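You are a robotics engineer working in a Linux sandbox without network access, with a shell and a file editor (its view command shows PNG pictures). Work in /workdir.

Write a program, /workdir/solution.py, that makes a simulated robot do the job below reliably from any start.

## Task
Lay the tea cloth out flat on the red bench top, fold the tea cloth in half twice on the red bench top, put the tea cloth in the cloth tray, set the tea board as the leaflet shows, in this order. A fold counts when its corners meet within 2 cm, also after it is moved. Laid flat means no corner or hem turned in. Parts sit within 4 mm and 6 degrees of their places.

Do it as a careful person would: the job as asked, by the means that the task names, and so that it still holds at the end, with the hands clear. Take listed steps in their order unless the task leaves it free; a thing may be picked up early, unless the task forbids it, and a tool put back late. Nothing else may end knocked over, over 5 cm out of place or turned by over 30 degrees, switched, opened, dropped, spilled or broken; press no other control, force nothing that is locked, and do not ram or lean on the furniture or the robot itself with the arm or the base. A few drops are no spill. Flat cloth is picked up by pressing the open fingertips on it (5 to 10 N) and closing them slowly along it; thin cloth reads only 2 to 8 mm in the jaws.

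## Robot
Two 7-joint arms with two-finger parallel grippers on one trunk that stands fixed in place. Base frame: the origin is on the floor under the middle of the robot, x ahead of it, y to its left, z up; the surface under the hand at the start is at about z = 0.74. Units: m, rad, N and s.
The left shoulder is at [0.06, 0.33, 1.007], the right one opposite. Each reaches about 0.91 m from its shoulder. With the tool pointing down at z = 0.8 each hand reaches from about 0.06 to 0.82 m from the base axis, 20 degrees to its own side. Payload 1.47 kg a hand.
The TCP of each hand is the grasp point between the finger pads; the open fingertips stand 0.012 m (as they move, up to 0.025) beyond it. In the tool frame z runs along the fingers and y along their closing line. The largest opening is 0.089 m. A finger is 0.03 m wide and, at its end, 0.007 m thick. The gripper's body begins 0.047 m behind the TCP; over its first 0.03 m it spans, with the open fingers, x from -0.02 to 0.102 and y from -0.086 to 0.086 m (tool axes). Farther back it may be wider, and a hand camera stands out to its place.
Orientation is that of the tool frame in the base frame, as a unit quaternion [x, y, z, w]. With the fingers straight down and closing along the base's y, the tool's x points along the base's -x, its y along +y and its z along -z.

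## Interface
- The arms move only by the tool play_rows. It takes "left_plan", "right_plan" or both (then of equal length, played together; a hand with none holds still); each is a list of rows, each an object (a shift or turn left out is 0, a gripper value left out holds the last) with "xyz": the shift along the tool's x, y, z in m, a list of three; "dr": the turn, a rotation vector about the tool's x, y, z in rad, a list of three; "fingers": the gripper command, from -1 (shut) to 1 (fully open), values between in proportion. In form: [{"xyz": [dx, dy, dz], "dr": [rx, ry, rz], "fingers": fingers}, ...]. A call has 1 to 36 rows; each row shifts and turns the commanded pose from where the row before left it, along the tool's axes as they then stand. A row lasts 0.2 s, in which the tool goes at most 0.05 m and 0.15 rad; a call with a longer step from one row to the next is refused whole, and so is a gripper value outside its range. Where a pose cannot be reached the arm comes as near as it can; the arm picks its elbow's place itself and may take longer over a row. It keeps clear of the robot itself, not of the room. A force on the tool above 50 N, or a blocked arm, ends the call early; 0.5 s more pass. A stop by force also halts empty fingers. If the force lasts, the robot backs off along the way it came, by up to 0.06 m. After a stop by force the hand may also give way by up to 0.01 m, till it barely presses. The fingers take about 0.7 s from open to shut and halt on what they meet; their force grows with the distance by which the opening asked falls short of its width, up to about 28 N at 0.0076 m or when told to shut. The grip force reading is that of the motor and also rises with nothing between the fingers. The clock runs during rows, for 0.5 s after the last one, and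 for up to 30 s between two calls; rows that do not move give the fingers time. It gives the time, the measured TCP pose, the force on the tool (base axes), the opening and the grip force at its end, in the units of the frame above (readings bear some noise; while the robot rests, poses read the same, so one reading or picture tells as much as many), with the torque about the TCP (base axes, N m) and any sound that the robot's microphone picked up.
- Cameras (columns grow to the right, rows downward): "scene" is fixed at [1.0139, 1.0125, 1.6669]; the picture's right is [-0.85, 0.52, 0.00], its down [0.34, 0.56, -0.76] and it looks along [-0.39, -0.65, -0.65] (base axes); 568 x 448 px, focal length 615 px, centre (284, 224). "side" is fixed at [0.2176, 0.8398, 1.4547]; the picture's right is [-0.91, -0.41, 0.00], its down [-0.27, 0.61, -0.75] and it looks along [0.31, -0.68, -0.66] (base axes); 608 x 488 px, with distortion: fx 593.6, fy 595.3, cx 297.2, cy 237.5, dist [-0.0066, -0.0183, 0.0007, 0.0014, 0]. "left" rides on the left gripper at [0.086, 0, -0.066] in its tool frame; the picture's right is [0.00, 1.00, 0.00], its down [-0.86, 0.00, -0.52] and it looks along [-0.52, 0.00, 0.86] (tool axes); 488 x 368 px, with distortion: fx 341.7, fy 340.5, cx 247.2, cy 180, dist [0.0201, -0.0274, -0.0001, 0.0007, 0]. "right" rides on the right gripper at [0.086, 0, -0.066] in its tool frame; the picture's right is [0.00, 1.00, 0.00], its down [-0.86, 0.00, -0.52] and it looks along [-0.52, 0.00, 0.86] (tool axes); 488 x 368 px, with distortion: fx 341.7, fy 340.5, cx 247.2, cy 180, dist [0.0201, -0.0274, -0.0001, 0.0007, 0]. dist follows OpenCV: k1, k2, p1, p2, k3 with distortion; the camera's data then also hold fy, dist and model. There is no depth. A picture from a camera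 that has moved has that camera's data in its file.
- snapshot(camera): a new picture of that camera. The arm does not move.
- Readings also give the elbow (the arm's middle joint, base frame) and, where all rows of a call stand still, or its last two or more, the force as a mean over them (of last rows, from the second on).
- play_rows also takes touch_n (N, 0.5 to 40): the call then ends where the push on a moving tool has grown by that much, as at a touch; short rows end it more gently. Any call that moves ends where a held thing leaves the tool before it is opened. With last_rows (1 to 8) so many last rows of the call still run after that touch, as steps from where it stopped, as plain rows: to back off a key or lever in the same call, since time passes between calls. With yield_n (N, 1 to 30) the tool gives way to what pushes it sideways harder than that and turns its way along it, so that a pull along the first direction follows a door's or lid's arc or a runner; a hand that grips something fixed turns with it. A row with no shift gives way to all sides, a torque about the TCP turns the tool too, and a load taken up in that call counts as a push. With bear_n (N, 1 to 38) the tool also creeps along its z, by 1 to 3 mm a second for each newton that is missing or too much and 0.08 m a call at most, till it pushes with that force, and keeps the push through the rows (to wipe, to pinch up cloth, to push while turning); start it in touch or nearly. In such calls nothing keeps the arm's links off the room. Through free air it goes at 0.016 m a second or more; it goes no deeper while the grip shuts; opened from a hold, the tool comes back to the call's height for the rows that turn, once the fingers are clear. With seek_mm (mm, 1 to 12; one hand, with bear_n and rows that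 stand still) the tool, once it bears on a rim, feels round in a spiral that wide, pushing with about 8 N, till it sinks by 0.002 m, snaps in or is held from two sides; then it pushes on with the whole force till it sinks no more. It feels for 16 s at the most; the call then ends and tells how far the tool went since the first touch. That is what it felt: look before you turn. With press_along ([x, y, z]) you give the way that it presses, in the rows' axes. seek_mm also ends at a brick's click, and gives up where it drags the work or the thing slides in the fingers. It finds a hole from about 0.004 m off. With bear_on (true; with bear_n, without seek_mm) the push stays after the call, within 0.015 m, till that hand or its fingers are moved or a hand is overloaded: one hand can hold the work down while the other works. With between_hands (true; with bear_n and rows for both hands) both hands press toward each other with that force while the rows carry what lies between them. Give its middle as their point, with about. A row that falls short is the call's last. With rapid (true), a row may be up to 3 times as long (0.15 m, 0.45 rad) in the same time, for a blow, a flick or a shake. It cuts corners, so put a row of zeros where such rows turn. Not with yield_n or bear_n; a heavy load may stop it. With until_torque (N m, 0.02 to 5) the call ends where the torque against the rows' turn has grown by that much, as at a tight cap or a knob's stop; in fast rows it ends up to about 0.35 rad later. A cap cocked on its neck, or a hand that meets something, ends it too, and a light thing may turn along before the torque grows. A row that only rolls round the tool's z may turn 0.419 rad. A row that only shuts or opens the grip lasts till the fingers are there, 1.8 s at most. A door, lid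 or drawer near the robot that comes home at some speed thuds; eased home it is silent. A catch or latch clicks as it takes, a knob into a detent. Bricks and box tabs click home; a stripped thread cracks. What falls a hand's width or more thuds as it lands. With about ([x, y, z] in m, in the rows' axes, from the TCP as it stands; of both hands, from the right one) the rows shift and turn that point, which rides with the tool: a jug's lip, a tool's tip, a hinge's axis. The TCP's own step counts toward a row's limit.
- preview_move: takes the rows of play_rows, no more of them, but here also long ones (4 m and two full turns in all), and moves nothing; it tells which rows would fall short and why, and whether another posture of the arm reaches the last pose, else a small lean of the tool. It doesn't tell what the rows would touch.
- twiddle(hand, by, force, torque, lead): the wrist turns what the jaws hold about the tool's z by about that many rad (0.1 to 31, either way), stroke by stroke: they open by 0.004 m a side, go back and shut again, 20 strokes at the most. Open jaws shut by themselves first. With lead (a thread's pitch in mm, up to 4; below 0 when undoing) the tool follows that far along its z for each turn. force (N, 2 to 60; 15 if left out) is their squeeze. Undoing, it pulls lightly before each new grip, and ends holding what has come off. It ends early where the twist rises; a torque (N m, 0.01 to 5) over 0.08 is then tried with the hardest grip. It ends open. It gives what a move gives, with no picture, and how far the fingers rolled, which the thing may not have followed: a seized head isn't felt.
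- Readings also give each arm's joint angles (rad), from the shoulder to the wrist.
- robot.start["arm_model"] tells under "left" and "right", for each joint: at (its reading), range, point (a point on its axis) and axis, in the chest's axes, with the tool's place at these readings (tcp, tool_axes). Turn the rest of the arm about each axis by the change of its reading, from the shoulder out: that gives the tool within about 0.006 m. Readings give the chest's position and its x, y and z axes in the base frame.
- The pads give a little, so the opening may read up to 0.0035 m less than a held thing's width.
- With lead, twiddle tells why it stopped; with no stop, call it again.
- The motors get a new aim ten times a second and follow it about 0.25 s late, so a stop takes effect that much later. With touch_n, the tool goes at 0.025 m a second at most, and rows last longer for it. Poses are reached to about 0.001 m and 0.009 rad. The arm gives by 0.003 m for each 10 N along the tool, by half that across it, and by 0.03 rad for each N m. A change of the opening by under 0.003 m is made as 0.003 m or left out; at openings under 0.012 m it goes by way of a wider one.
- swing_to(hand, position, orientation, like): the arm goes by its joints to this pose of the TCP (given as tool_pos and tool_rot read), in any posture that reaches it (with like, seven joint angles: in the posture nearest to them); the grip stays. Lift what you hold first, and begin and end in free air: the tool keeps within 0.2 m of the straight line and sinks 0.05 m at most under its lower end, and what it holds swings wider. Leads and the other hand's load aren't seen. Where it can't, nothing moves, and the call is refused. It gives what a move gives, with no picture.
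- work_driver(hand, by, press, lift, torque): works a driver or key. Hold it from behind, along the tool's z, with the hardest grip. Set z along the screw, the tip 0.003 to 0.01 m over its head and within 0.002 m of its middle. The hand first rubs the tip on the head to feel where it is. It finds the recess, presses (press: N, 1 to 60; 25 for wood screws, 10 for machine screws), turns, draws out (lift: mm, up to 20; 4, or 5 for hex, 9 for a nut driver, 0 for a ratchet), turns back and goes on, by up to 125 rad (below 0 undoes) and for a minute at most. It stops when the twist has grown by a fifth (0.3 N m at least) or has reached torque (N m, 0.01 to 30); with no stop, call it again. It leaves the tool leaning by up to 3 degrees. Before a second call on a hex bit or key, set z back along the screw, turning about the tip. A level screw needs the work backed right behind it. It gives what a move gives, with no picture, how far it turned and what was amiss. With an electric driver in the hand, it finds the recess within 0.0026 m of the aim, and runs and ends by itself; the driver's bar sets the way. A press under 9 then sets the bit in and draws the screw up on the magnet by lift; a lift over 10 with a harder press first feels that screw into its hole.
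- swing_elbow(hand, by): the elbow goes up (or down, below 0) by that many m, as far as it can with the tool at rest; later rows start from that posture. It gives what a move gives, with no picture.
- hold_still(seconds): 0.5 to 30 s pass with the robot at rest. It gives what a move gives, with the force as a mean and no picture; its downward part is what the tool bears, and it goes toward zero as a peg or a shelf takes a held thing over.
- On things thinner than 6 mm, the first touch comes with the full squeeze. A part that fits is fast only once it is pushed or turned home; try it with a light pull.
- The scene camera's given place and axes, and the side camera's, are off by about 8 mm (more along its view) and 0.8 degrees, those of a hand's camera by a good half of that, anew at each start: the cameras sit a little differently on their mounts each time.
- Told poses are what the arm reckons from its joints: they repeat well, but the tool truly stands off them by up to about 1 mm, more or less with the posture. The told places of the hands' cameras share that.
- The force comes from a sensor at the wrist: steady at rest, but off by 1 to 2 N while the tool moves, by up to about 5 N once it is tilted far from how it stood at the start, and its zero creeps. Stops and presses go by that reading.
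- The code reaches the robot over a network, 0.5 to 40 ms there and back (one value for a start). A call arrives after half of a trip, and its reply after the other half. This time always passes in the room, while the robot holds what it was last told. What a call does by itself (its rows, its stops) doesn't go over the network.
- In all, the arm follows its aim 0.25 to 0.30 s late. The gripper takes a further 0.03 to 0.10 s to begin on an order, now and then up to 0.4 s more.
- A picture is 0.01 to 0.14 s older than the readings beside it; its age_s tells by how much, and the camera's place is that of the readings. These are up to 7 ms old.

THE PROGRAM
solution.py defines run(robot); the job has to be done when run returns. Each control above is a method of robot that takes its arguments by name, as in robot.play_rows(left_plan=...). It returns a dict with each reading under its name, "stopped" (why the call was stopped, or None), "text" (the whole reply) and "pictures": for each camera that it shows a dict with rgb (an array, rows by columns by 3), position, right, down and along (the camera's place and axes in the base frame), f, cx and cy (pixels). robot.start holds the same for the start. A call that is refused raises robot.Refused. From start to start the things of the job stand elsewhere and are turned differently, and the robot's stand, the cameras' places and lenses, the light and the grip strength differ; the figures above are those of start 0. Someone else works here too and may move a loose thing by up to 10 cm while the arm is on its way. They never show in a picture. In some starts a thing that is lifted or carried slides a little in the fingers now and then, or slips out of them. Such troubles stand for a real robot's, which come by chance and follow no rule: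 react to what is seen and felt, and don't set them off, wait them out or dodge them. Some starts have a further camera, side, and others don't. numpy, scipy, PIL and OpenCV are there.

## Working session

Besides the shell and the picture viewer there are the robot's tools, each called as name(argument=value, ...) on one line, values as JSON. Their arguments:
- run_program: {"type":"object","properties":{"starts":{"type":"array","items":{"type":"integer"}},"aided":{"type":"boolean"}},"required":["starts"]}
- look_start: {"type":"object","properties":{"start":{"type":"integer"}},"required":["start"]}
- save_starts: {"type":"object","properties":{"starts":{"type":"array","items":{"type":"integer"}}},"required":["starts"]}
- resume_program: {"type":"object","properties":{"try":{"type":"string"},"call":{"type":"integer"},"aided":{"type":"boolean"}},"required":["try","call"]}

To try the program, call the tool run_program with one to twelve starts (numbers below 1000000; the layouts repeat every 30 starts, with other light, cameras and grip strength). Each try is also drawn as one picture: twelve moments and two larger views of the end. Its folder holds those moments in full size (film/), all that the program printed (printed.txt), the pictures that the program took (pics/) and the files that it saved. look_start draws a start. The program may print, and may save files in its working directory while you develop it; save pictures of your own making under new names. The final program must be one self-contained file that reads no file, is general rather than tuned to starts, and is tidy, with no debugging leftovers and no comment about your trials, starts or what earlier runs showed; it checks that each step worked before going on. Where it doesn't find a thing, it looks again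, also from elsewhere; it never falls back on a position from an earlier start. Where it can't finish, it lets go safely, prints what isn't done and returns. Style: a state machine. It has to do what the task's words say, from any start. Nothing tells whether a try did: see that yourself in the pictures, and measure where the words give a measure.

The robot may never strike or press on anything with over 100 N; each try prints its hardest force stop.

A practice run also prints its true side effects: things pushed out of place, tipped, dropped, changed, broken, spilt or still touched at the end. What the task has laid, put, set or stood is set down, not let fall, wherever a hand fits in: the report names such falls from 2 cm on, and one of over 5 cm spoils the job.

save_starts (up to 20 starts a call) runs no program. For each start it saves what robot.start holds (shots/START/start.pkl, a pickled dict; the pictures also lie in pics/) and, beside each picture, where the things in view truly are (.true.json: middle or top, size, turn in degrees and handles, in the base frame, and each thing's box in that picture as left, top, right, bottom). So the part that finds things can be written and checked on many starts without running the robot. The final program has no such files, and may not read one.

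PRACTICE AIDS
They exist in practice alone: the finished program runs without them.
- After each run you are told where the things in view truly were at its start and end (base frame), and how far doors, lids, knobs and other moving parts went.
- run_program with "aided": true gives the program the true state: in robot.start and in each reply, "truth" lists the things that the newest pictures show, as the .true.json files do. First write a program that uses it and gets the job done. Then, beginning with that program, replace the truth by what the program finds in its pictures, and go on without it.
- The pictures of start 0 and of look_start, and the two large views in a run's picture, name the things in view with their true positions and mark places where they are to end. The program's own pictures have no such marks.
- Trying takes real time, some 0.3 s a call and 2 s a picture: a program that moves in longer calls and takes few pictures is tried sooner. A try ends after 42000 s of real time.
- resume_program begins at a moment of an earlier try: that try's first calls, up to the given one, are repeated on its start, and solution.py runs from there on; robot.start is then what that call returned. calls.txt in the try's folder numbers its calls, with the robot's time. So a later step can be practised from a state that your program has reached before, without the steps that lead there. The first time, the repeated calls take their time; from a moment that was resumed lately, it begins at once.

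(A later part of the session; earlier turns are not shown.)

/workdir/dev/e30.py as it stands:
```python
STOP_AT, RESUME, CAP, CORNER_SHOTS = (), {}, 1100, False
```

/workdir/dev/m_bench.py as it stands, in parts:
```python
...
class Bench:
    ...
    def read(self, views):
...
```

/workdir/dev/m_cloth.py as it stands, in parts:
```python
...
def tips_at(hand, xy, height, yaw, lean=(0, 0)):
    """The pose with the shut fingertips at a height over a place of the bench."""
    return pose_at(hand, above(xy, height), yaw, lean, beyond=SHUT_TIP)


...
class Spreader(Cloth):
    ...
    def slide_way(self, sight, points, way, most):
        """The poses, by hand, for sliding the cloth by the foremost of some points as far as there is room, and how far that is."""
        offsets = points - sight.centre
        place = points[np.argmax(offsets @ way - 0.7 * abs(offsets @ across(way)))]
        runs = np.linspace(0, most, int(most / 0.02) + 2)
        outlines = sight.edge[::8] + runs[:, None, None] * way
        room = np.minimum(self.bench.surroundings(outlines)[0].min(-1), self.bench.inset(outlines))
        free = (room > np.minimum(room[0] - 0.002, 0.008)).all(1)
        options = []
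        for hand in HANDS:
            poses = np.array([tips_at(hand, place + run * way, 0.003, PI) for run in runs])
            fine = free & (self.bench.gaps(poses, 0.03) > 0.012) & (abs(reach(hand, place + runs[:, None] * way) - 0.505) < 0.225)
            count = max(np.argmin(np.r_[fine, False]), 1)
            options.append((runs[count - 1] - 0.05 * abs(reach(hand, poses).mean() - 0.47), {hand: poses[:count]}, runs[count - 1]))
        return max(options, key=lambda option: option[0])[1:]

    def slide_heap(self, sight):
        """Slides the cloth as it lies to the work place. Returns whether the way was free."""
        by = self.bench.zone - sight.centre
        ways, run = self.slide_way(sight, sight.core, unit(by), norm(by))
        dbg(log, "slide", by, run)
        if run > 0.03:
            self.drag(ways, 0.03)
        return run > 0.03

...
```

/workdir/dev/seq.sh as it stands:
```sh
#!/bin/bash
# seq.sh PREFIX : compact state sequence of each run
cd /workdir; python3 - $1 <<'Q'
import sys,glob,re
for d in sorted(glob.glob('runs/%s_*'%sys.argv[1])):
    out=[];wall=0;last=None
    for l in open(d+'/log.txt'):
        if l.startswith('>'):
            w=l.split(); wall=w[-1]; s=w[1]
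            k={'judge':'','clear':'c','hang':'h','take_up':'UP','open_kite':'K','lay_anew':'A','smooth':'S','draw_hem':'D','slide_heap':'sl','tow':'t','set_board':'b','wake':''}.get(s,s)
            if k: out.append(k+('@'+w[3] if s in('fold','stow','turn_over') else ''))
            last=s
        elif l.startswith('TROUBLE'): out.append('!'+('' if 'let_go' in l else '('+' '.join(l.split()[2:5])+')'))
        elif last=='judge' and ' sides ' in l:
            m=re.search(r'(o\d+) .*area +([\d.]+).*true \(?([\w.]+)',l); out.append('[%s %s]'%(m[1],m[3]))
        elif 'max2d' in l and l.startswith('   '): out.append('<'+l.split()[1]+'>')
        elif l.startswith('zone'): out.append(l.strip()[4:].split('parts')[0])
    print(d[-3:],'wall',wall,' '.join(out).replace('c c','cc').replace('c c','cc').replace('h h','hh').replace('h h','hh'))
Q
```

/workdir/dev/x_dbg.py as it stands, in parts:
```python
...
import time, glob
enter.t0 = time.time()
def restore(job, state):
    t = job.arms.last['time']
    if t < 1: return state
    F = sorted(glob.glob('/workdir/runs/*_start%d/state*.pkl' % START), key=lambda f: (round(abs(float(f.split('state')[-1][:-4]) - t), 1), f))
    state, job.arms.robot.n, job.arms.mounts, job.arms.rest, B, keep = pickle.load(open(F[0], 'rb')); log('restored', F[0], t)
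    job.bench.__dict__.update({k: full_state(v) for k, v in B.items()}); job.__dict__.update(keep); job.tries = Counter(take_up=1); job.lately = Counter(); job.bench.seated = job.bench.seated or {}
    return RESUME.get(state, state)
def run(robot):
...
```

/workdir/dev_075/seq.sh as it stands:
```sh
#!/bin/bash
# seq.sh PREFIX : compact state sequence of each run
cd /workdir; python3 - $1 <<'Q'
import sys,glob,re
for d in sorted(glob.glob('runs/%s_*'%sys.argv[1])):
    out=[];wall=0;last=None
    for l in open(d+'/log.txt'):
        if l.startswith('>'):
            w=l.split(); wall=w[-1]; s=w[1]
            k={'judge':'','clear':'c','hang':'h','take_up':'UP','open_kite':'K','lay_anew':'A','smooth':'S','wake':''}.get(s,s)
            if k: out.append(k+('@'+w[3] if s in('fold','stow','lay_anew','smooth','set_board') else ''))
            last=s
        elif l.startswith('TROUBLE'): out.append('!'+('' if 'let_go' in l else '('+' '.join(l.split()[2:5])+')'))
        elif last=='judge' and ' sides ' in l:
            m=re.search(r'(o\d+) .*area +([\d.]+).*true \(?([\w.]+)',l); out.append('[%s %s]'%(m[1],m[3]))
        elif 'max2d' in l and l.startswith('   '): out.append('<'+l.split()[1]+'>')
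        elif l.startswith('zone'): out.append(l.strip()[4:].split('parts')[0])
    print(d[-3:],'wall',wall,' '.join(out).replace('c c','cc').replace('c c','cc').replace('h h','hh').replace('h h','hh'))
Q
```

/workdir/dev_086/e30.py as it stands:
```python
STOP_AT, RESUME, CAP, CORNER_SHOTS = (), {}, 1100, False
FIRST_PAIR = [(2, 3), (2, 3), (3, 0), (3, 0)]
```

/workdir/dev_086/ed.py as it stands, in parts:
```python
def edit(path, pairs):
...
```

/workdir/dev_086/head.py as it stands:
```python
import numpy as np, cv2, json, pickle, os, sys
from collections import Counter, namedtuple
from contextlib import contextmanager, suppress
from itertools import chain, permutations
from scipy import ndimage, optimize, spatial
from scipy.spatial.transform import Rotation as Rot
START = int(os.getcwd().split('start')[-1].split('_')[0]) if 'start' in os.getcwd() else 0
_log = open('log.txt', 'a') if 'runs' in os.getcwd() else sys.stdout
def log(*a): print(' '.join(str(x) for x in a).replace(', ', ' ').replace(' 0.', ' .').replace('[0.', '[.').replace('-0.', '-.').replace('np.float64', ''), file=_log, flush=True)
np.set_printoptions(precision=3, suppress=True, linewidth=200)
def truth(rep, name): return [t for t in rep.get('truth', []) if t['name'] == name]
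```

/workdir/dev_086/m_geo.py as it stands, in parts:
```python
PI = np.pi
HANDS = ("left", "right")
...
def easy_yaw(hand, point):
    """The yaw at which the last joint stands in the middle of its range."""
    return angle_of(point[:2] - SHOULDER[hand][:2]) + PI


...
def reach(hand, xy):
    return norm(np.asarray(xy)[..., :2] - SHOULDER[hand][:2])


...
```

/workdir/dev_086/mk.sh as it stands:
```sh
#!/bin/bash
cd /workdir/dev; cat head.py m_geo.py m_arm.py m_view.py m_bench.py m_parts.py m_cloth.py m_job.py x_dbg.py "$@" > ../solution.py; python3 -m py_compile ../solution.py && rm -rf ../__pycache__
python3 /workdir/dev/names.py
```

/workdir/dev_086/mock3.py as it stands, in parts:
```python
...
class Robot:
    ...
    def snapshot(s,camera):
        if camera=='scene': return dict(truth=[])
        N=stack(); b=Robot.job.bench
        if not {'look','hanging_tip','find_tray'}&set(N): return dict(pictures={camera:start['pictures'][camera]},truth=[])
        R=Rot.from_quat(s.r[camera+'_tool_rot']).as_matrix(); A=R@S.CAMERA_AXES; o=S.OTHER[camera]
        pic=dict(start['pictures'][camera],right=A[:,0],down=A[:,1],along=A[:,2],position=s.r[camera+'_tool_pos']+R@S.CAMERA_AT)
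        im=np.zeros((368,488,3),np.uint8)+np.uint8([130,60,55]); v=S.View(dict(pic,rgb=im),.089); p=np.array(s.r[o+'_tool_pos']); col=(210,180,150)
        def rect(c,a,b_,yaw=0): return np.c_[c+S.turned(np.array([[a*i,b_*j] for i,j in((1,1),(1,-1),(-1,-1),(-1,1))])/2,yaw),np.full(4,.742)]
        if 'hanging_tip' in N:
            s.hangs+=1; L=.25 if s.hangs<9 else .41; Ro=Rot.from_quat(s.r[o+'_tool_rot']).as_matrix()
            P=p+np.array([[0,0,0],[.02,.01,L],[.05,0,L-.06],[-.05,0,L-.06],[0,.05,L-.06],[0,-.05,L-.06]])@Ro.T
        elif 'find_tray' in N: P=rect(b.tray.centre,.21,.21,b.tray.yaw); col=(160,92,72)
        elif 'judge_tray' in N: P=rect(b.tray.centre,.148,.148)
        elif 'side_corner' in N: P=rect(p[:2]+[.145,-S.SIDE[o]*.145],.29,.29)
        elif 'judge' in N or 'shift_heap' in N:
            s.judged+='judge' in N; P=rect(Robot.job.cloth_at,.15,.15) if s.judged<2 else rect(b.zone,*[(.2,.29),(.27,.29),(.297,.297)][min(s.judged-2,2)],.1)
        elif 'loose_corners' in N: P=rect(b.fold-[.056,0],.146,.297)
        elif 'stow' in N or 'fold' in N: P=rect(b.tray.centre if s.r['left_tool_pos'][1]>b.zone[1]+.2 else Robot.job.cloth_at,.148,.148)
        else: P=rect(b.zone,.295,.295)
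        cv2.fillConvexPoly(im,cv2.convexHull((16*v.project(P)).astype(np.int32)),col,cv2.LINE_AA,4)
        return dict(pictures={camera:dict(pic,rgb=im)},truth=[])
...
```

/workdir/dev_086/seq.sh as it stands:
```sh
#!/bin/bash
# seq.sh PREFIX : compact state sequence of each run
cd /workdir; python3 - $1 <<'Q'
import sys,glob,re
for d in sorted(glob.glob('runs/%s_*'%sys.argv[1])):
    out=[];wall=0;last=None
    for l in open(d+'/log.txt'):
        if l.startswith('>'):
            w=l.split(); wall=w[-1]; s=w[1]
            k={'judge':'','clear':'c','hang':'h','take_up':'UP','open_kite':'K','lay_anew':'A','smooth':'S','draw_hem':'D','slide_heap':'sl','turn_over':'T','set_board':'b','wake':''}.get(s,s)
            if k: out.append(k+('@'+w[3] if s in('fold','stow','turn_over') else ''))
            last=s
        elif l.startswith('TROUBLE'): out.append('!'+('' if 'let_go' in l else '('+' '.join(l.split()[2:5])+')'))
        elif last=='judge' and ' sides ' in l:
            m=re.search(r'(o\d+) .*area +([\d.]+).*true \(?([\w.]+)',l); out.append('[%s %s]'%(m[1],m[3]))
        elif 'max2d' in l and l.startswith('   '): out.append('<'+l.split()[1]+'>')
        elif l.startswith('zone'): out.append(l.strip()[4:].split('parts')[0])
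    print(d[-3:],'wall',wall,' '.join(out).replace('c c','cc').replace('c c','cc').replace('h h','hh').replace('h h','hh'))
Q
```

```bash
cd /workdir/dev && python3 - <<'Q'
from ed import edit
edit('m_cloth.py',[
(('''        for hand in HANDS:
            poses = np.array([tips_at(hand, place + run * way, 0.003, PI)''','    def slide_heap'),'''        for hand, turn in product(HANDS, (0, 0.8, -0.8, 1.5, -1.5)):
            places = place + runs[:, None] * way
            poses = np.array([tips_at(hand, at, 0.003, easy_yaw(hand, places.mean(0)) + turn) for at in places])
            gaps = self.bench.gaps(poses, 0.03)
            count = max(np.argmin(np.r_[free & (gaps > 0.007) & (abs(reach(hand, places) - 0.505) < 0.225), False]), 1)
            options.append((runs[count - 1] + min(gaps[:count].min(), 0.02) - 0.05 * abs(reach(hand, places).mean() - 0.47) - 0.003 * abs(turn),
                            {hand: poses[:count]}, runs[count - 1]))
        return max(options, key=lambda option: option[0])[1:]

''')])
edit('head.py',[('chain, permutations','chain, permutations, product')])
Q
cd ..; dev/mk.sh e30.py; sed -i "s/(.2,.29),(.27,.29),(.297,.297)\]\[min(s.judged-2,2)\]/(.2,.29),(.2,.29),(.2,.29),(.27,.29),(.27,.29),(.27,.29),(.297,.297)][min(s.judged-2,6)]/" dev/mock3.py; python3 dev/mock3.py -q 107 120 121 123 2>&1 | tail -30 | cut -c1-250
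```

```text
    ~~~~~~~~~~~~~~~~~~~~^^^^^^^^^^^^^^^^^^^^^^^^^^^^^^^^^^^^^^^
  File "/workdir/solution.py" line 1637 in smooth
    self.pull_apart(sight.tips[i::2] cuts[i::2])
    ~~~~~~~~~~~~~~~^^^^^^^^^^^^^^^^^^^^^^^^^^^^^^
  File "/workdir/solution.py" line 1620 in pull_apart
    drawer = HANDS[ends["right"] == np.argmin(cuts)]
             ~~~~~^^^^^^^^^^^^^^^^^^^^^^^^^^^^^^^^^^
TypeError: tuple indices must be integers or slices not numpy.bool

121 calls 194 time 318 cpu 8 Counter({'clear': 8, 'judge': 5, 'tow': 2, 'wake': 1, 'slide_heap': 1, 'lay_anew': 1, 'smooth': 1})
== 123
zone [ .47  -.195] near .27 far 1.0 parts 8
Traceback (most recent call last):
  File "/workdir/solution.py" line 2136 in run
    try: Job(Counted(robot)).work()
         ~~~~~~~~~~~~~~~~~~~~~~~~^^
  File "/workdir/solution.py" line 1823 in work
    state = getattr(self state)()
  File "/workdir/solution.py" line 1956 in smooth
    self.spreader.smooth(self.sight self.lately["smooth"] > 1)
    ~~~~~~~~~~~~~~~~~~~~^^^^^^^^^^^^^^^^^^^^^^^^^^^^^^^^^^^^^^^
  File "/workdir/solution.py" line 1637 in smooth
    self.pull_apart(sight.tips[i::2] cuts[i::2])
    ~~~~~~~~~~~~~~~^^^^^^^^^^^^^^^^^^^^^^^^^^^^^^
  File "/workdir/solution.py" line 1620 in pull_apart
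    drawer = HANDS[ends["right"] == np.argmin(cuts)]
             ~~~~~^^^^^^^^^^^^^^^^^^^^^^^^^^^^^^^^^^
TypeError: tuple indices must be integers or slices not numpy.bool

123 calls 199 time 349 cpu 9 Counter({'clear': 8, 'judge': 5, 'tow': 2, 'wake': 1, 'slide_heap': 1, 'lay_anew': 1, 'smooth': 1})
```

```bash
cd /workdir/dev && python3 - <<'Q'
from ed import edit
edit('m_cloth.py',[('HANDS[ends["right"] == np.argmin(cuts)]','next(hand for hand in HANDS if ends[hand] == np.argmin(cuts))')])
s=open('x_dbg.py').read()
s=s.replace("    return RESUME.get(state, state)","    global STOP_AT; STOP_AT = RESUMED_STOP\n    return RESUME.get(state, state)")
s=s.replace("enter.t0 = time.time()","enter.t0 = time.time(); log('clock', time.strftime('%H:%M:%S'))")
open('x_dbg.py','w').write(s)
open('e30.py','w').write("STOP_AT, RESUME, CAP, CORNER_SHOTS, RESUMED_STOP = (), {'fold': 'judge'}, 1150, False, ('survey', 'take_up')\n")
Q
cd ..; dev/mk.sh e30.py; python3 dev/mock3.py -q 107 120 121 123 2>&1 | tail -30 | cut -c1-250
```

```text
clock 00:40:45
== 107
zone [.525 .   ] near .325 far .76 parts 8
stow yaw 4.71 turn -1.17 lean [-.029  .092] trail [-.391  .921]
107 calls 551 time 909 cpu 14 Counter({'set_board': 15, 'judge': 8, 'clear': 5, 'tow': 3, 'smooth': 2, 'wake': 1, 'slide_heap': 1, 'lay_anew': 1, 'fold': 1, 'stow': 1, 'judge_tray': 1, 'survey': 1})
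== 120
zone [.525 .   ] near .325 far .82 parts 8
stow yaw 4.71 turn .23 lean [-.097 -.022] trail [-.974 -.225]
120 calls 569 time 939 cpu 14 Counter({'set_board': 15, 'judge': 8, 'clear': 6, 'tow': 3, 'smooth': 2, 'wake': 1, 'slide_heap': 1, 'lay_anew': 1, 'fold': 1, 'stow': 1, 'judge_tray': 1, 'survey': 1})
== 121
zone [.48 .  ] near .275 far .8 parts 8
stow yaw 4.71 turn -.09 lean [-.072  .021] trail [-.996  .087]
121 calls 508 time 831 cpu 14 Counter({'set_board': 11, 'clear': 8, 'judge': 8, 'tow': 3, 'smooth': 2, 'wake': 1, 'slide_heap': 1, 'lay_anew': 1, 'fold': 1, 'stow': 1, 'judge_tray': 1, 'survey': 1})
== 123
zone [ .47  -.195] near .27 far 1.0 parts 8
stow yaw 4.71 turn -1.38 lean [-.019  .098] trail [-.191  .982]
123 calls 493 time 837 cpu 15 Counter({'set_board': 10, 'clear': 8, 'judge': 8, 'tow': 3, 'smooth': 2, 'wake': 1, 'slide_heap': 1, 'lay_anew': 1, 'fold': 1, 'stow': 1, 'judge_tray': 1, 'survey': 1})
```

run_program(starts=[270,273,274,276,278,279,283,284,286,287,288,290], aided=true)

```text
start 270: the program ran to its end; ended at 1174 s after 574 calls; force stops 0; side effects: none; picture: runs/087_start270/film.png
truly, at the start (base frame, m): tea cloth middle [0.613, 0.03, 0.757], its own corners [[0.593, 0.125, 0.745], [0.565, 0.027, 0.741], [0.568, -0.066, 0.741], [0.719, 0.053, 0.741]], 29% lying open; red bench top top [0.725, 0.03, 0.74], turned -90.0 degrees; tray top [0.667, 0.33, 0.745], turned -78.0 degrees; tea board middle [0.428, 0.399, 0.751], turned -85.0 degrees; brewing pot middle [0.789, -0.32, 0.771], turned -50.0 degrees; leaf caddy middle [0.468, -0.125, 0.772], turned -96.0 degrees; tasting cup middle [0.495, -0.243, 0.759], turned -28.0 degrees; tasting cup middle [0.338, -0.113, 0.759], turned 161.0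 degrees; tasting cup middle [0.583, -0.18, 0.759], turned -25.0 degrees; tasting cup middle [0.595, -0.495, 0.759], turned -45.0 degrees; tea strainer middle [0.736, -0.121, 0.762], turned 23.0 degrees; pot lid middle [0.415, -0.363, 0.755], turned -73.0 degrees; cloth tray middle [0.667, 0.33, 0.749], turned -78.0 degrees
truly, at the end (base frame, m): tea cloth middle [0.601, -0.006, 0.749], its own corners [[0.52, 0.127, 0.741], [0.515, 0.119, 0.741], [0.615, -0.032, 0.743], [0.589, -0.145, 0.748]], 41% lying open; red bench top top [0.725, 0.03, 0.74], turned -90.0 degrees; tray top [0.667, 0.33, 0.745], turned -78.0 degrees; tea board middle [0.428, 0.399, 0.751], turned -85.0 degrees; brewing pot middle [0.789, -0.32, 0.771], turned -50.0 degrees; leaf caddy middle [0.523, -0.38, 0.772], turned -130.0 degrees; tasting cup middle [0.582, -0.28, 0.759], turned -32.0 degrees; tasting cup middle [0.56, 0.52, 0.759], turned -127.0 degrees; tasting cup middle [0.623, -0.361, 0.759], turned -40.0 degrees; tasting cup middle [0.595, -0.495, 0.759], turned -45.0 degrees; tea strainer middle [0.682, -0.279, 0.762], turned -23.0 degrees; pot lid middle [0.415, -0.363, 0.755], turned -73.0 degrees
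clear: the grip on the cup is not right
fold: the short side was not taken whole

start 273: the program ran to its end; ended at 1182 s after 636 calls; force stops 0; side effects: tc cloth is still touched; picture: runs/087_start273/film.png
truly, at the start (base frame, m): tea cloth middle [0.581, 0.277, 0.766], its own corners [[0.568, 0.375, 0.744], [0.535, 0.293, 0.751], [0.517, 0.187, 0.741], [0.652, 0.271, 0.741]], 21% lying open; red bench top top [0.675, 0.28, 0.74], turned -90.0 degrees; tray top [0.723, 0.614, 0.745], turned -78.0 degrees; tea board middle [0.407, 0.604, 0.751], turned -90.0 degrees; brewing pot middle [0.487, 0.114, 0.771], turned -87.0 degrees; leaf caddy middle [0.696, -0.099, 0.772], turned -10.0 degrees; tasting cup middle [0.35, -0.161, 0.759], turned -19.0 degrees; tasting cup middle [0.388, -0.045, 0.759], turned 15.0 degrees; tasting cup middle [0.557, -0.007, 0.759], turned 154.0 degrees; tasting cup middle [0.513, -0.114, 0.759], turned -148.0 degrees; tea strainer middle [0.603, -0.194, 0.762], turned 83.0 degrees; pot lid middle [0.392, 0.145, 0.755], turned -109.0 degrees; leaflet middle [0.752, 0.214, 0.873], turned -91.0 degrees
truly, at the end (base frame, m): tea cloth middle [0.465, -0.076, 1.049], its own corners [[0.465, -0.027, 1.169], [0.465, -0.035, 1.133], [0.419, -0.048, 0.952], [0.463, -0.029, 0.928]], 12% lying open; red bench top top [0.675, 0.28, 0.74], turned -90.0 degrees; tray top [0.723, 0.614, 0.745], turned -78.0 degrees; tea board middle [0.407, 0.604, 0.751], turned -90.0 degrees; brewing pot middle [0.44, 0.32, 0.771], turned -50.0 degrees; leaf caddy middle [0.397, 0.235, 0.772], turned 26.0 degrees; tasting cup middle [0.335, 0.196, 0.759], turned 1.0 degrees; tasting cup middle [0.38, 0.4, 0.759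], turned 77.0 degrees; tasting cup middle [0.338, 0.32, 0.759], turned -175.0 degrees; tasting cup middle [0.539, 0.44, 0.759], turned -116.0 degrees; tea strainer middle [0.736, -0.2, 0.762], turned 80.0 degrees; pot lid middle [0.392, 0.145, 0.755], turned -109.0 degrees
stow: the left hand fell short

start 274: the program ran to its end; ended at 1187 s after 585 calls; force stops 0; side effects: tc cloth is still touched; picture: runs/087_start274/film.png
truly, at the start (base frame, m): tea cloth middle [0.512, -0.081, 0.756], its own corners [[0.51, 0.021, 0.741], [0.454, -0.047, 0.744], [0.437, -0.14, 0.741], [0.605, -0.126, 0.741]], 27% lying open; red bench top top [0.625, -0.07, 0.74], turned -90.0 degrees; tray top [0.699, 0.259, 0.745], turned -92.0 degrees; tea board middle [0.334, 0.207, 0.751], turned 79.0 degrees; brewing pot middle [0.441, -0.252, 0.771], turned -2.0 degrees; leaf caddy middle [0.265, -0.307, 0.772], turned -83.0 degrees; tasting cup middle [0.608, -0.369, 0.759], turned 133.0 degrees; tasting cup middle [0.276, -0.528, 0.759], turned 102.0 degrees; tasting cup middle [0.648, -0.234, 0.759], turned 61.0 degrees; tasting cup middle [0.465, -0.417, 0.759], turned -126.0 degrees; tea strainer middle [0.348, -0.268, 0.762], turned -31.0 degrees; pot lid middle [0.578, -0.532, 0.755], turned 126.0 degrees; cloth tray middle [0.699, 0.259, 0.749], turned -92.0 degrees
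truly, at the end (base frame, m): tea cloth middle [0.485, -0.076, 0.997], its own corners [[0.522, -0.027, 0.814], [0.479, -0.035, 0.928], [0.48, -0.051, 1.158], [0.503, -0.042, 0.956]], 10% lying open; red bench top top [0.625, -0.07, 0.74], turned -90.0 degrees; tray top [0.699, 0.259, 0.745], turned -92.0 degrees; tea board middle [0.334, 0.207, 0.751], turned 79.0 degrees; brewing pot middle [0.479, 0.38, 0.771], turned 61.0 degrees; leaf caddy middle [0.478, 0.16, 0.772], turned -32.0 degrees; tasting cup middle [0.579, -0.419, 0.759], turned 132.0 degrees; tasting cup middle [0.276, -0.528, 0.759], turned 102.0 degrees; tasting cup middle [0.679, -0.42, 0.759], turned 38.0 degrees; tasting cup middle [0.459, -0.5, 0.759], turned -135.0 degrees; tea strainer middle [0.479, 0.241, 0.762], turned -43.0 degrees; pot lid middle [0.578, -0.532, 0.755], turned 126.0 degrees
clear: the grip on the cup is not right

start 276: the program ran to its end; ended at 1231 s after 700 calls; force stops 0; side effects: none; picture: runs/087_start276/film.png
truly, at the start (base frame, m): tea cloth middle [0.676, 0.258, 0.758], its own corners [[0.63, 0.337, 0.748], [0.624, 0.245, 0.741], [0.65, 0.155, 0.741], [0.764, 0.299, 0.741]], 26% lying open; red bench top top [0.775, 0.23, 0.74], turned -90.0 degrees; tray top [0.775, 0.59, 0.745], turned -93.0 degrees; tea board middle [0.491, 0.565, 0.751], turned -93.0 degrees; brewing pot middle [0.536, 0.004, 0.771], turned -94.0 degrees; leaf caddy middle [0.66, -0.177, 0.772], turned -104.0 degrees; tasting cup middle [0.456, 0.228, 0.759], turned 170.0 degrees; tasting cup middle [0.505, 0.102, 0.759], turned 127.0 degrees; tasting cup middle [0.448, -0.082, 0.759], turned -120.0 degrees; tasting cup middle [0.713, 0.022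, 0.759], turned 70.0 degrees; tea strainer middle [0.531, -0.151, 0.762], turned 78.0 degrees; pot lid middle [0.487, 0.324, 0.755], turned 27.0 degrees
truly, at the end (base frame, m): tea cloth middle [0.776, 0.598, 0.751], its own corners [[0.856, 0.66, 0.748], [0.851, 0.664, 0.749], [0.847, 0.657, 0.751], [0.846, 0.666, 0.746]], 25% lying open; red bench top top [0.775, 0.23, 0.74], turned -90.0 degrees; tray top [0.775, 0.59, 0.745], turned -93.0 degrees; tea board middle [0.488, 0.559, 0.751], turned -95.0 degrees; brewing pot middle [0.53, 0.604, 0.783], turned -30.0 degrees; leaf caddy middle [0.522, 0.509, 0.784], turned -36.0 degrees; tasting cup middle [0.562, 0.361, 0.759], turned 164.0 degrees; tasting cup middle [0.5, 0.761, 0.759], turned -167.0 degrees; tasting cup middle [0.639, -0.32, 0.759], turned -151.0 degrees; tasting cup middle [0.441, 0.381, 0.759], turned 80.0 degrees; tea strainer middle [0.53, 0.604, 0.8], turned 159.0 degrees; pot lid middle [0.531, 0.604, 0.825], turned 59.0 degrees
clear: the grip on the strainer is not right
set_board: a move was stopped: stopped in row 21 (right hand): the held thing left the tool; the commanded pose is now the measured one
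the caddy is not in its place
set_board: the caddy does not go into its place

start 278: the program ran to its end; ended at 1180 s after 607 calls; force stops 0; side effects: none; picture: runs/087_start278/film.png
truly, at the start (base frame, m): tea cloth middle [0.501, 0.036, 0.759], its own corners [[0.471, 0.122, 0.746], [0.45, 0.027, 0.741], [0.454, -0.044, 0.741], [0.579, 0.053, 0.741]], 21% lying open; red bench top top [0.625, 0.03, 0.74], turned -90.0 degrees; tray top [0.669, 0.295, 0.745], turned -107.0 degrees; tea board middle [0.349, 0.399, 0.751], turned -97.0 degrees; brewing pot middle [0.374, -0.094, 0.771], turned 120.0 degrees; leaf caddy middle [0.332, -0.394, 0.772], turned 180.0 degrees; tasting cup middle [0.463, -0.182, 0.759], turned -103.0 degrees; tasting cup middle [0.66, -0.232, 0.759], turned 76.0 degrees; tasting cup middle [0.59, -0.337, 0.759], turned 146.0 degrees; tasting cup middle [0.279, -0.298, 0.759], turned 82.0 degrees; tea strainer middle [0.574, -0.449, 0.762], turned 20.0 degrees; pot lid middle [0.448, -0.303, 0.755], turned -93.0 degrees; cloth tray middle [0.669, 0.295, 0.749], turned -107.0 degrees; leaflet middle [0.841, -0.09, 0.873], turned -84.0 degrees
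truly, at the end (base frame, m): tea cloth middle [0.467, -0.011, 0.743], its own corners [[0.325, -0.158, 0.75], [0.61, -0.146, 0.741], [0.616, 0.123, 0.741], [0.33, 0.134, 0.741]], 97% lying open; red bench top top [0.625, 0.03, 0.74], turned -90.0 degrees; tray top [0.676, 0.293, 0.745], turned -107.0 degrees; tea board middle [0.349, 0.399, 0.751], turned -97.0 degrees; brewing pot middle [0.522, 0.5, 0.771], turned -162.0 degrees; leaf caddy middle [0.332, -0.394, 0.772], turned 180.0 degrees; tasting cup middle [0.48, 0.379, 0.759], turned -44.0 degrees; tasting cup middle [0.657, -0.302, 0.759], turned 93.0 degrees; tasting cup middle [0.59, -0.337, 0.759], turned 146.0 degrees; tasting cup middle [0.279, -0.298, 0.759], turned 82.0 degrees; tea strainer middle [0.574, -0.449, 0.762], turned 20.0 degrees; pot lid middle [0.441, -0.401, 0.755], turned -105.0 degrees
clear: a move was stopped: stopped in row 9 (right hand): the held thing left the tool; the commanded pose is now the measured one

start 279: the program ran to its end; ended at 1180 s after 606 calls; force stops 0; side effects: none; picture: runs/087_start279/film.png
truly, at the start (base frame, m): tea cloth middle [0.506, -0.036, 0.763], its own corners [[0.491, 0.062, 0.741], [0.457, -0.034, 0.751], [0.448, -0.115, 0.741], [0.588, -0.014, 0.743]], 20% lying open; red bench top top [0.725, 0.03, 0.74], turned -90.0 degrees; tray top [0.672, 0.292, 0.745], turned -91.0 degrees; tea board middle [0.442, 0.287, 0.751], turned -98.0 degrees; brewing pot middle [0.67, -0.285, 0.771], turned -132.0 degrees; leaf caddy middle [0.587, -0.145, 0.772], turned -177.0 degrees; tasting cup middle [0.496, -0.534, 0.759], turned 5.0 degrees; tasting cup middle [0.412, -0.312, 0.759], turned 139.0 degrees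; tasting cup middle [0.693, -0.416, 0.759], turned -79.0 degrees; tasting cup middle [0.489, -0.395, 0.759], turned -146.0 degrees; tea strainer middle [0.415, -0.159, 0.762], turned -159.0 degrees; pot lid middle [0.408, 0.048, 0.755], turned 124.0 degrees; cloth tray middle [0.672, 0.292, 0.749], turned -91.0 degrees
truly, at the end (base frame, m): tea cloth middle [0.58, -0.035, 0.745], its own corners [[0.426, 0.09, 0.741], [0.606, 0.007, 0.741], [0.708, -0.18, 0.747], [0.642, 0.093, 0.744]], 49% lying open; red bench top top [0.725, 0.03, 0.74], turned -90.0 degrees; tray top [0.672, 0.292, 0.745], turned -91.0 degrees; tea board middle [0.442, 0.287, 0.751], turned -98.0 degrees; brewing pot middle [0.642, -0.339, 0.771], turned -160.0 degrees; leaf caddy middle [0.581, 0.5, 0.772], turned -117.0 degrees; tasting cup middle [0.496, -0.534, 0.759], turned 5.0 degrees; tasting cup middle [0.384, -0.42, 0.759], turned 121.0 degrees; tasting cup middle [0.693, -0.416, 0.759], turned -79.0 degrees; tasting cup middle [0.482, -0.42, 0.759], turned -150.0 degrees; tea strainer middle [0.38, 0.5, 0.762], turned -20.0 degrees; pot lid middle [0.481, 0.481, 0.755], turned 172.0 degrees
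open_kite: the cloth does not open from this corner

start 283: the program ran to its end; ended at 1172 s after 635 calls; force stops 0; side effects: none; picture: runs/087_start283/film.png
truly, at the start (base frame, m): tea cloth middle [0.564, 0.229, 0.761], its own corners [[0.541, 0.318, 0.745], [0.512, 0.222, 0.741], [0.513, 0.144, 0.741], [0.665, 0.235, 0.741]], 24% lying open; red bench top top [0.675, 0.18, 0.74], turned -90.0 degrees; tray top [0.665, 0.487, 0.745], turned -110.0 degrees; tea board middle [0.383, 0.517, 0.751], turned -97.0 degrees; brewing pot middle [0.597, -0.224, 0.771], turned 108.0 degrees; leaf caddy middle [0.502, -0.236, 0.772], turned 156.0 degrees; tasting cup middle [0.384, -0.251, 0.759], turned 108.0 degrees; tasting cup middle [0.385, 0.134, 0.759], turned 40.0 degrees; tasting cup middle [0.623, -0.047, 0.759], turned 145.0 degrees; tasting cup middle [0.391, -0.031, 0.759], turned -81.0 degrees; tea strainer middle [0.49, -0.115, 0.762], turned 145.0 degrees; pot lid middle [0.386, -0.117, 0.755], turned 97.0 degrees; leaflet middle [0.825, -0.027, 0.873], turned -103.0 degrees
truly, at the end (base frame, m): tea cloth middle [0.654, 0.487, 0.75], its own corners [[0.609, 0.569, 0.746], [0.611, 0.581, 0.746], [0.614, 0.581, 0.754], [0.602, 0.562, 0.746]], 27% lying open; red bench top top [0.675, 0.18, 0.74], turned -90.0 degrees; tray top [0.666, 0.487, 0.745], turned -110.0 degrees; tea board middle [0.379, 0.511, 0.751], turned -99.0 degrees; brewing pot middle [0.425, 0.553, 0.783], turned -175.0 degrees; leaf caddy middle [0.409, 0.458, 0.784], turned -114.0 degrees; tasting cup middle [0.327, 0.422, 0.771], turned -137.0 degrees; tasting cup middle [0.336, 0.486, 0.771], turned 123.0 degrees; tasting cup middle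 [0.357, 0.611, 0.771], turned -150.0 degrees; tasting cup middle [0.347, 0.549, 0.771], turned 1.0 degrees; tea strainer middle [0.426, 0.553, 0.8], turned -136.0 degrees; pot lid middle [0.425, 0.552, 0.825], turned 180.0 degrees; cloth tray middle [0.666, 0.487, 0.749], turned -110.0 degrees

start 284: the program ran to its end; ended at 1155 s after 644 calls; force stops 0; side effects: none; picture: runs/087_start284/film.png
truly, at the start (base frame, m): tea cloth middle [0.569, 0.057, 0.759], its own corners [[0.524, 0.139, 0.746], [0.523, 0.045, 0.741], [0.541, -0.043, 0.741], [0.64, 0.071, 0.742]], 22% lying open; red bench top top [0.675, 0.08, 0.74], turned -90.0 degrees; tray top [0.577, 0.357, 0.745], turned -85.0 degrees; tea board middle [0.371, 0.356, 0.751], turned -89.0 degrees; brewing pot middle [0.425, -0.395, 0.771], turned 86.0 degrees; leaf caddy middle [0.507, -0.144, 0.772], turned 62.0 degrees; tasting cup middle [0.363, -0.001, 0.759], turned 176.0 degrees; tasting cup middle [0.504, -0.27, 0.759], turned -63.0 degrees; tasting cup middle [0.403, -0.206, 0.759], turned -165.0 degrees; tasting cup middle [0.58, -0.346, 0.759], turned -46.0 degrees; tea strainer middle [0.677, -0.164, 0.762], turned 114.0 degrees; pot lid middle [0.378, -0.302, 0.755], turned 66.0 degrees; cloth tray middle [0.577, 0.357, 0.749], turned -85.0 degrees
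truly, at the end (base frame, m): tea cloth middle [0.579, 0.348, 0.751], its own corners [[0.496, 0.407, 0.756], [0.497, 0.403, 0.753], [0.496, 0.397, 0.746], [0.501, 0.375, 0.768]], 26% lying open; red bench top top [0.675, 0.08, 0.74], turned -90.0 degrees; tray top [0.585, 0.357, 0.745], turned -85.0 degrees; tea board middle [0.371, 0.356, 0.751], turned -89.0 degrees; brewing pot middle [0.408, 0.403, 0.783], turned 179.0 degrees; leaf caddy middle [0.699, -0.361, 0.772], turned 36.0 degrees; tasting cup middle [0.359, 0.558, 0.759], turned -100.0 degrees; tasting cup middle [0.519, -0.421, 0.759], turned -83.0 degrees; tasting cup middle [0.34, -0.38, 0.759], turned 134.0 degrees; tasting cup middle [0.58, -0.346, 0.759], turned -46.0 degrees; tea strainer middle [0.409, 0.402, 0.8], turned 162.0 degrees; pot lid middle [0.408, 0.402, 0.825], turned 156.0 degrees; cloth tray middle [0.585, 0.357, 0.749], turned -85.0 degrees

start 286: the program ran to its end; ended at 1154 s after 562 calls; force stops 0; side effects: none; picture: runs/087_start286/film.png
truly, at the start (base frame, m): tea cloth middle [0.597, 0.28, 0.762], its own corners [[0.566, 0.375, 0.742], [0.537, 0.287, 0.755], [0.526, 0.192, 0.741], [0.707, 0.289, 0.741]], 26% lying open; red bench top top [0.725, 0.23, 0.74], turned -90.0 degrees; tray top [0.758, 0.529, 0.745], turned -96.0 degrees; tea board middle [0.423, 0.496, 0.751], turned -90.0 degrees; brewing pot middle [0.682, -0.111, 0.771], turned -125.0 degrees; leaf caddy middle [0.456, 0.116, 0.772], turned -19.0 degrees; tasting cup middle [0.41, 0.295, 0.759], turned 160.0 degrees; tasting cup middle [0.491, 0.006, 0.759], turned 117.0 degrees; tasting cup middle [0.557, -0.067, 0.759], turned 169.0 degrees; tasting cup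 middle [0.649, 0.08, 0.759], turned 81.0 degrees; tea strainer middle [0.51, -0.184, 0.762], turned 166.0 degrees; pot lid middle [0.418, 0.206, 0.755], turned 53.0 degrees
truly, at the end (base frame, m): tea cloth middle [0.585, -0.085, 0.743], its own corners [[0.468, -0.251, 0.741], [0.751, -0.198, 0.746], [0.699, 0.057, 0.741], [0.486, 0.002, 0.745]], 93% lying open; red bench top top [0.725, 0.23, 0.74], turned -90.0 degrees; tray top [0.758, 0.529, 0.745], turned -96.0 degrees; tea board middle [0.423, 0.496, 0.751], turned -90.0 degrees; brewing pot middle [0.679, -0.34, 0.771], turned -146.0 degrees; leaf caddy middle [0.46, 0.7, 0.772], turned 53.0 degrees; tasting cup middle [0.41, 0.295, 0.759], turned 160.0 degrees; tasting cup middle [0.38, 0.68, 0.759], turned -158.0 degrees; tasting cup middle [0.741, -0.401, 0.759], turned 137.0 degrees; tasting cup middle [0.579, 0.759, 0.759], turned 145.0 degrees; tea strainer middle [0.6, -0.4, 0.762], turned 141.0 degrees; pot lid middle [0.559, 0.66, 0.755], turned 106.0 degrees

start 287: the program ran to its end; ended at 1153 s after 633 calls; force stops 0; side effects: none; picture: runs/087_start287/film.png
truly, at the start (base frame, m): tea cloth middle [0.639, -0.038, 0.757], its own corners [[0.628, 0.06, 0.744], [0.582, -0.018, 0.741], [0.562, -0.111, 0.741], [0.726, -0.059, 0.742]], 25% lying open; red bench top top [0.725, 0.03, 0.74], turned -90.0 degrees; tray top [0.741, 0.363, 0.745], turned -68.0 degrees; tea board middle [0.452, 0.388, 0.751], turned -84.0 degrees; brewing pot middle [0.426, -0.268, 0.771], turned -46.0 degrees; leaf caddy middle [0.632, -0.284, 0.772], turned -25.0 degrees; tasting cup middle [0.408, 0.042, 0.759], turned -174.0 degrees; tasting cup middle [0.751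, -0.375, 0.759], turned 174.0 degrees; tasting cup middle [0.415, -0.125, 0.759], turned 65.0 degrees; tasting cup middle [0.552, -0.166, 0.759], turned 52.0 degrees; tea strainer middle [0.56, -0.495, 0.762], turned -150.0 degrees; pot lid middle [0.383, -0.402, 0.755], turned -79.0 degrees
truly, at the end (base frame, m): tea cloth middle [0.733, 0.375, 0.75], its own corners [[0.774, 0.463, 0.746], [0.778, 0.464, 0.747], [0.775, 0.464, 0.749], [0.74, 0.468, 0.761]], 28% lying open; red bench top top [0.725, 0.03, 0.74], turned -90.0 degrees; tray top [0.742, 0.36, 0.745], turned -68.0 degrees; tea board middle [0.451, 0.388, 0.751], turned -84.0 degrees; brewing pot middle [0.483, 0.44, 0.783], turned 42.0 degrees; leaf caddy middle [0.494, 0.345, 0.784], turned 46.0 degrees; tasting cup middle [0.402, 0.479, 0.771], turned -112.0 degrees; tasting cup middle [0.424, 0.288, 0.771], turned -149.0 degrees; tasting cup middle [0.41, 0.415, 0.771], turned 164.0 degrees; tasting cup middle [0.416, 0.352, 0.771], turned 45.0 degrees; tea strainer middle [0.483, 0.44, 0.8], turned -35.0 degrees; pot lid middle [0.483, 0.441, 0.825], turned 29.0 degrees; cloth tray middle [0.742, 0.36, 0.749], turned -68.0 degrees

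start 288: the program ran to its end; ended at 1175 s after 595 calls; force stops 0; side effects: none; picture: runs/087_start288/film.png
truly, at the start (base frame, m): tea cloth middle [0.653, -0.095, 0.758], its own corners [[0.606, -0.007, 0.745], [0.605, -0.104, 0.741], [0.617, -0.183, 0.741], [0.734, -0.077, 0.741]], 24% lying open; red bench top top [0.775, -0.12, 0.74], turned -90.0 degrees; tray top [0.72, 0.224, 0.745], turned -90.0 degrees; tea board middle [0.502, 0.312, 0.751], turned -92.0 degrees; brewing pot middle [0.762, -0.308, 0.771], turned -55.0 degrees; leaf caddy middle [0.434, -0.11, 0.772], turned -61.0 degrees; tasting cup middle [0.676, -0.392, 0.759], turned -34.0 degrees; tasting cup middle [0.453, -0.191, 0.759], turned -135.0 degrees; tasting cup middle [0.584, -0.52, 0.759], turned -33.0 degrees; tasting cup middle [0.528, -0.336, 0.759], turned 133.0 degrees; tea strainer middle [0.451, -0.302, 0.762], turned -5.0 degrees; pot lid middle [0.66, -0.287, 0.755], turned 129.0 degrees; cloth tray middle [0.72, 0.224, 0.749], turned -90.0 degrees
truly, at the end (base frame, m): tea cloth middle [0.728, 0.24, 0.75], its own corners [[0.793, 0.318, 0.752], [0.784, 0.314, 0.746], [0.804, 0.304, 0.747], [0.799, 0.314, 0.747]], 27% lying open; red bench top top [0.775, -0.12, 0.74], turned -90.0 degrees; tray top [0.723, 0.228, 0.745], turned -89.0 degrees; tea board middle [0.502, 0.312, 0.751], turned -92.0 degrees; brewing pot middle [0.542, 0.358, 0.783], turned 21.0 degrees; leaf caddy middle [0.44, 0.519, 0.772], turned 15.0 degrees; tasting cup middle [0.676, -0.392, 0.759], turned -34.0 degrees; tasting cup middle [0.659, 0.439, 0.759], turned -71.0 degrees; tasting cup middle [0.584, -0.52, 0.759], turned -33.0 degrees; tasting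 cup middle [0.48, -0.42, 0.759], turned 127.0 degrees; tea strainer middle [0.439, -0.161, 0.762], turned 17.0 degrees; pot lid middle [0.581, -0.42, 0.755], turned 114.0 degrees

start 290: the program ran to its end; ended at 1175 s after 639 calls; force stops 0; side effects: none; picture: runs/087_start290/film.png
truly, at the start (base frame, m): tea cloth middle [0.641, 0.176, 0.757], its own corners [[0.642, 0.268, 0.746], [0.588, 0.207, 0.741], [0.57, 0.106, 0.741], [0.739, 0.162, 0.766]], 24% lying open; red bench top top [0.725, 0.23, 0.74], turned -90.0 degrees; tray top [0.697, 0.589, 0.745], turned -70.0 degrees; tea board middle [0.444, 0.588, 0.751], turned -83.0 degrees; brewing pot middle [0.42, 0.313, 0.771], turned 59.0 degrees; leaf caddy middle [0.471, 0.052, 0.772], turned -155.0 degrees; tasting cup middle [0.694, -0.193, 0.759], turned -142.0 degrees; tasting cup middle [0.533, -0.132, 0.759], turned 151.0 degrees; tasting cup middle [0.658, -0.095, 0.759], turned -123.0 degrees; tasting cup middle [0.407, -0.154, 0.759], turned 165.0 degrees; tea strainer middle [0.537, -0.232, 0.762], turned -131.0 degrees; pot lid middle [0.444, -0.252, 0.755], turned 149.0 degrees
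truly, at the end (base frame, m): tea cloth middle [0.691, 0.593, 0.751], its own corners [[0.727, 0.688, 0.746], [0.717, 0.685, 0.749], [0.726, 0.678, 0.751], [0.719, 0.687, 0.746]], 25% lying open; red bench top top [0.725, 0.23, 0.74], turned -90.0 degrees; tray top [0.698, 0.588, 0.745], turned -70.0 degrees; tea board middle [0.444, 0.588, 0.751], turned -83.0 degrees; brewing pot middle [0.476, 0.642, 0.783], turned 99.0 degrees; leaf caddy middle [0.487, 0.546, 0.784], turned -95.0 degrees; tasting cup middle [0.41, 0.553, 0.771], turned -9.0 degrees; tasting cup middle [0.394, 0.678, 0.771], turned -130.0 degrees; tasting cup middle [0.419, 0.489, 0.771], turned -10.0 degrees; tasting cup middle [0.403, 0.615, 0.771], turned -90.0 degrees; tea strainer middle [0.476, 0.64, 0.8], turned -32.0 degrees; pot lid middle [0.476, 0.642, 0.825], turned -110.0 degrees; cloth tray middle [0.698, 0.588, 0.749], turned -70.0 degrees
```

resume_program(try="083_start255", call=340, aided=true)

```text
start 255: the program ran to its end; ended at 797 s after 69 calls; force stops 0; side effects: none; picture: runs/088_start255/film.png
truly, at the start (base frame, m): tea cloth middle [0.482, 0.211, 0.76], its own corners [[0.463, 0.308, 0.743], [0.443, 0.218, 0.741], [0.44, 0.113, 0.741], [0.557, 0.185, 0.741]], 19% lying open; red bench top top [0.575, 0.23, 0.74], turned -90.0 degrees; tray top [0.516, 0.551, 0.745], turned -94.0 degrees; tea board middle [0.288, 0.514, 0.751], turned -85.0 degrees; brewing pot middle [0.24, 0.064, 0.771], turned -74.0 degrees; leaf caddy middle [0.359, -0.163, 0.772], turned 44.0 degrees; tasting cup middle [0.189, 0.148, 0.759], turned -170.0 degrees; tasting cup middle [0.319, 0.001, 0.759], turned -114.0 degrees; tasting cup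 middle [0.448, -0.217, 0.759], turned -163.0 degrees; tasting cup middle [0.52, 0.097, 0.759], turned 98.0 degrees; tea strainer middle [0.223, -0.05, 0.762], turned 58.0 degrees; pot lid middle [0.441, -0.048, 0.755], turned 89.0 degrees; cloth tray middle [0.516, 0.551, 0.749], turned -94.0 degrees; leaflet middle [0.716, 0.172, 0.873], turned -85.0 degrees
truly, at the end (base frame, m): tea cloth middle [0.506, 0.545, 0.75], its own corners [[0.441, 0.609, 0.746], [0.444, 0.615, 0.749], [0.451, 0.634, 0.759], [0.445, 0.621, 0.764]], 27% lying open; red bench top top [0.575, 0.23, 0.74], turned -90.0 degrees; tray top [0.518, 0.551, 0.745], turned -94.0 degrees; tea board middle [0.288, 0.514, 0.751], turned -85.0 degrees; brewing pot middle [0.341, 0.3, 0.771], turned -83.0 degrees; leaf caddy middle [0.241, -0.24, 0.772], turned 30.0 degrees; tasting cup middle [0.24, 0.301, 0.759], turned 178.0 degrees; tasting cup middle [0.24, 0.7, 0.759], turned 1.0 degrees; tasting cup middle [0.241, -0.32, 0.759], turned 177.0 degrees; tasting cup middle [0.32, 0.722, 0.759], turned -145.0 degrees; tea strainer middle [0.36, -0.339, 0.762], turned 49.0 degrees; pot lid middle [0.521, -0.24, 0.755], turned 75.0 degrees; cloth tray middle [0.518, 0.551, 0.749], turned -94.0 degrees
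```

```bash
cd /workdir; head -qn1 runs/087_start270/log.txt runs/088_start255/log.txt; dev/seq.sh 087 | sed 's/\[o\([0-9]*\) 0\?/[\1:/g' | cut -c1-600; grep -h "max2d" runs/088_start255/log.txt | cut -c1-120
```

```text
clock 00:44:09
clock 01:58:02
270 wall 2740  [.52 .  ] near .32 far .8  cc !(grip on the) survey ccccc [1:.29] sl [2:.32] D [3:.48] A [4:.78] t [5:.88] S [6:.34] sl [7:.37] D [8:.43] A [9:.64] t [10:.69] t [11:.71] t [12:.71] t [13:.71] A [14:.93] S [15:.92] t [16:.95] S [17:.98] fold@451 !(short side was) [22:.31] sl [23:.32] D [24:.35] sl [25:.34] D [26:.35] A
273 wall 3430  [ .465 -.14 ] near .28 far .655  cccccccc [1:.21] sl [2:.25] D [3:.44] A [4:.41] D [5:.49] D [6:.54] A [7:.93] S [8:.97] fold@299 <12> stow@342 <12> !(left hand fell) survey c [14:.19] sl [15:.19] D [16:.22] D [17:.31] D [18:.31] D [19:.31] UP hhhhhh
274 wall 2397  [ .48  -.135] near .225 far .745  cc !(grip on the) survey cccccc [1:.27] D [2:.39] A [3:.73] t [4:.88] S [5:.9] S [6:.95] S [7:.92] t [8:.94] S [9:.86] t [10:.91] t [11:.94] S [12:.97] t [13:.97] t [14:.97] S [15:.94] A [16:.93] S [17:.96] t [18:.97] t [19:.97] S [20:.93] UP hh
276 wall 2405  [ .575 -.03 ] near .375 far .82  cccccc !(grip on the) survey ccc [1:.26] sl [2:.3] D [3:.47] A [4:.74] A [5:.86] S [6:.95] S [7:.99] fold@342 <9> stow@387 <9> judge_tray <12> survey b b !(move was stopped:) survey b b b b b !(caddy does not) survey b
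278 wall 3348  [ .46 -.02] near .225 far .72  cc !(move was stopped:) survey ccc [1:.21] D [2:.41] D [3:.55] A [4:.92] S [5:.96] S [6:1.0] fold@262 <10> stow@305 <10> judge_tray UP hhh K K [17:.72] t [18:.76] t [19:.79] t [20:.78] t [21:.77] t [22:.79] S [23:.8] S [24:.79] A
279 wall 4332  [ .52  -.055] near .32 far .76  ccccccc [1:.2] D [2:.33] A [3:.41] A [4:.44] A [5:.37] D [6:.42] A [7:.41] sl [8:.45] D [9:.46] UP hh K K K K !(cloth does not) [14:.42] sl [15:.44] D [16:.44] D [17:.42] UP hh K K K [24:.4] D
283 wall 2212  [.48  .025] near .28 far .7  ccccccccc [1:.24] sl [2:.29] D [3:.49] A [4:.89] S [5:.95] S [6:1.0] fold@286 <19> stow@331 <19> judge_tray <22> survey b b b b b b b b b b b b b
284 wall 3449  [.48 .  ] near .275 far .755  ccccccc [1:.22] sl [2:.24] D [3:.43] A [4:.34] D [5:.35] D [6:.35] UP hh K K [10:.48] A [11:.55] A [12:.9] S [13:.97] fold@415 <15> stow@460 <15> judge_tray <32> survey b b b b b b b
286 wall 2831  [ .525 -.045] near .325 far .785  cccccccc [1:.26] sl [2:.31] D [3:.43] A [4:.42] D [5:.42] D [6:.42] UP hh K [9:.4] sl [10:.58] D [11:.59] A [12:.51] D [13:.7] t [14:.83] S [15:.87] S [16:.9] sl [17:.83] t [18:.87] S [19:.54] sl [20:.75] A [21:.78] t [22:.89] t [23:.93] S
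287 wall 2173  [.52 .  ] near .32 far .76  ccccc [1:.25] sl [2:.28] D [3:.46] A [4:.78] t [5:.89] S [6:.98] S [7:.98] fold@234 <11> stow@280 <11> judge_tray <38> survey b b b b b b b b b b b b b b b
288 wall 2604  [ .545 -.055] near .375 far .84  ccccccc [1:.24] sl [2:.26] D [3:.41] A [4:.71] t [5:.9] S [6:.35] sl [7:.64] A [8:.72] t [9:.71] t [10:.78] t [11:.78] t [12:.78] A [13:.9] S [14:.85] S [15:.75] sl [16:.94] S [17:.97] fold@429 <31> stow@474 <31> judge_tray <22> survey b b b b
290 wall 2179  [.52 .01] near .32 far .725  cccccccc [1:.24] sl [2:.31] D [3:.48] A [4:.83] S [5:.92] S [6:.9] t [7:.96] S [8:.99] fold@300 <8> stow@344 <8> judge_tray <11> survey b b b b b b b b b b b b b
raised max2d 297 max3d 297 [[-12 148 1] [-14 147 2] [11 -148 2] [14 -148 1]] top .827
held max2d 14 max3d 33 [[1 -1 1] [-1 0 3] [3 7 30] [-2 -6 33]] top .79
      max2d 17 max3d 22 [[2 -6 1] [0 -5 3] [0 11 15] [-2 -1 19]] top .762
      max2d 17 max3d 22 [[2 -6 1] [0 -5 3] [0 11 15] [-2 -1 19]] top .762
      max2d 27 max3d 30 [[-4 -11 6] [-1 -5 9] [6 14 19] [0 1 24]] top .764
```

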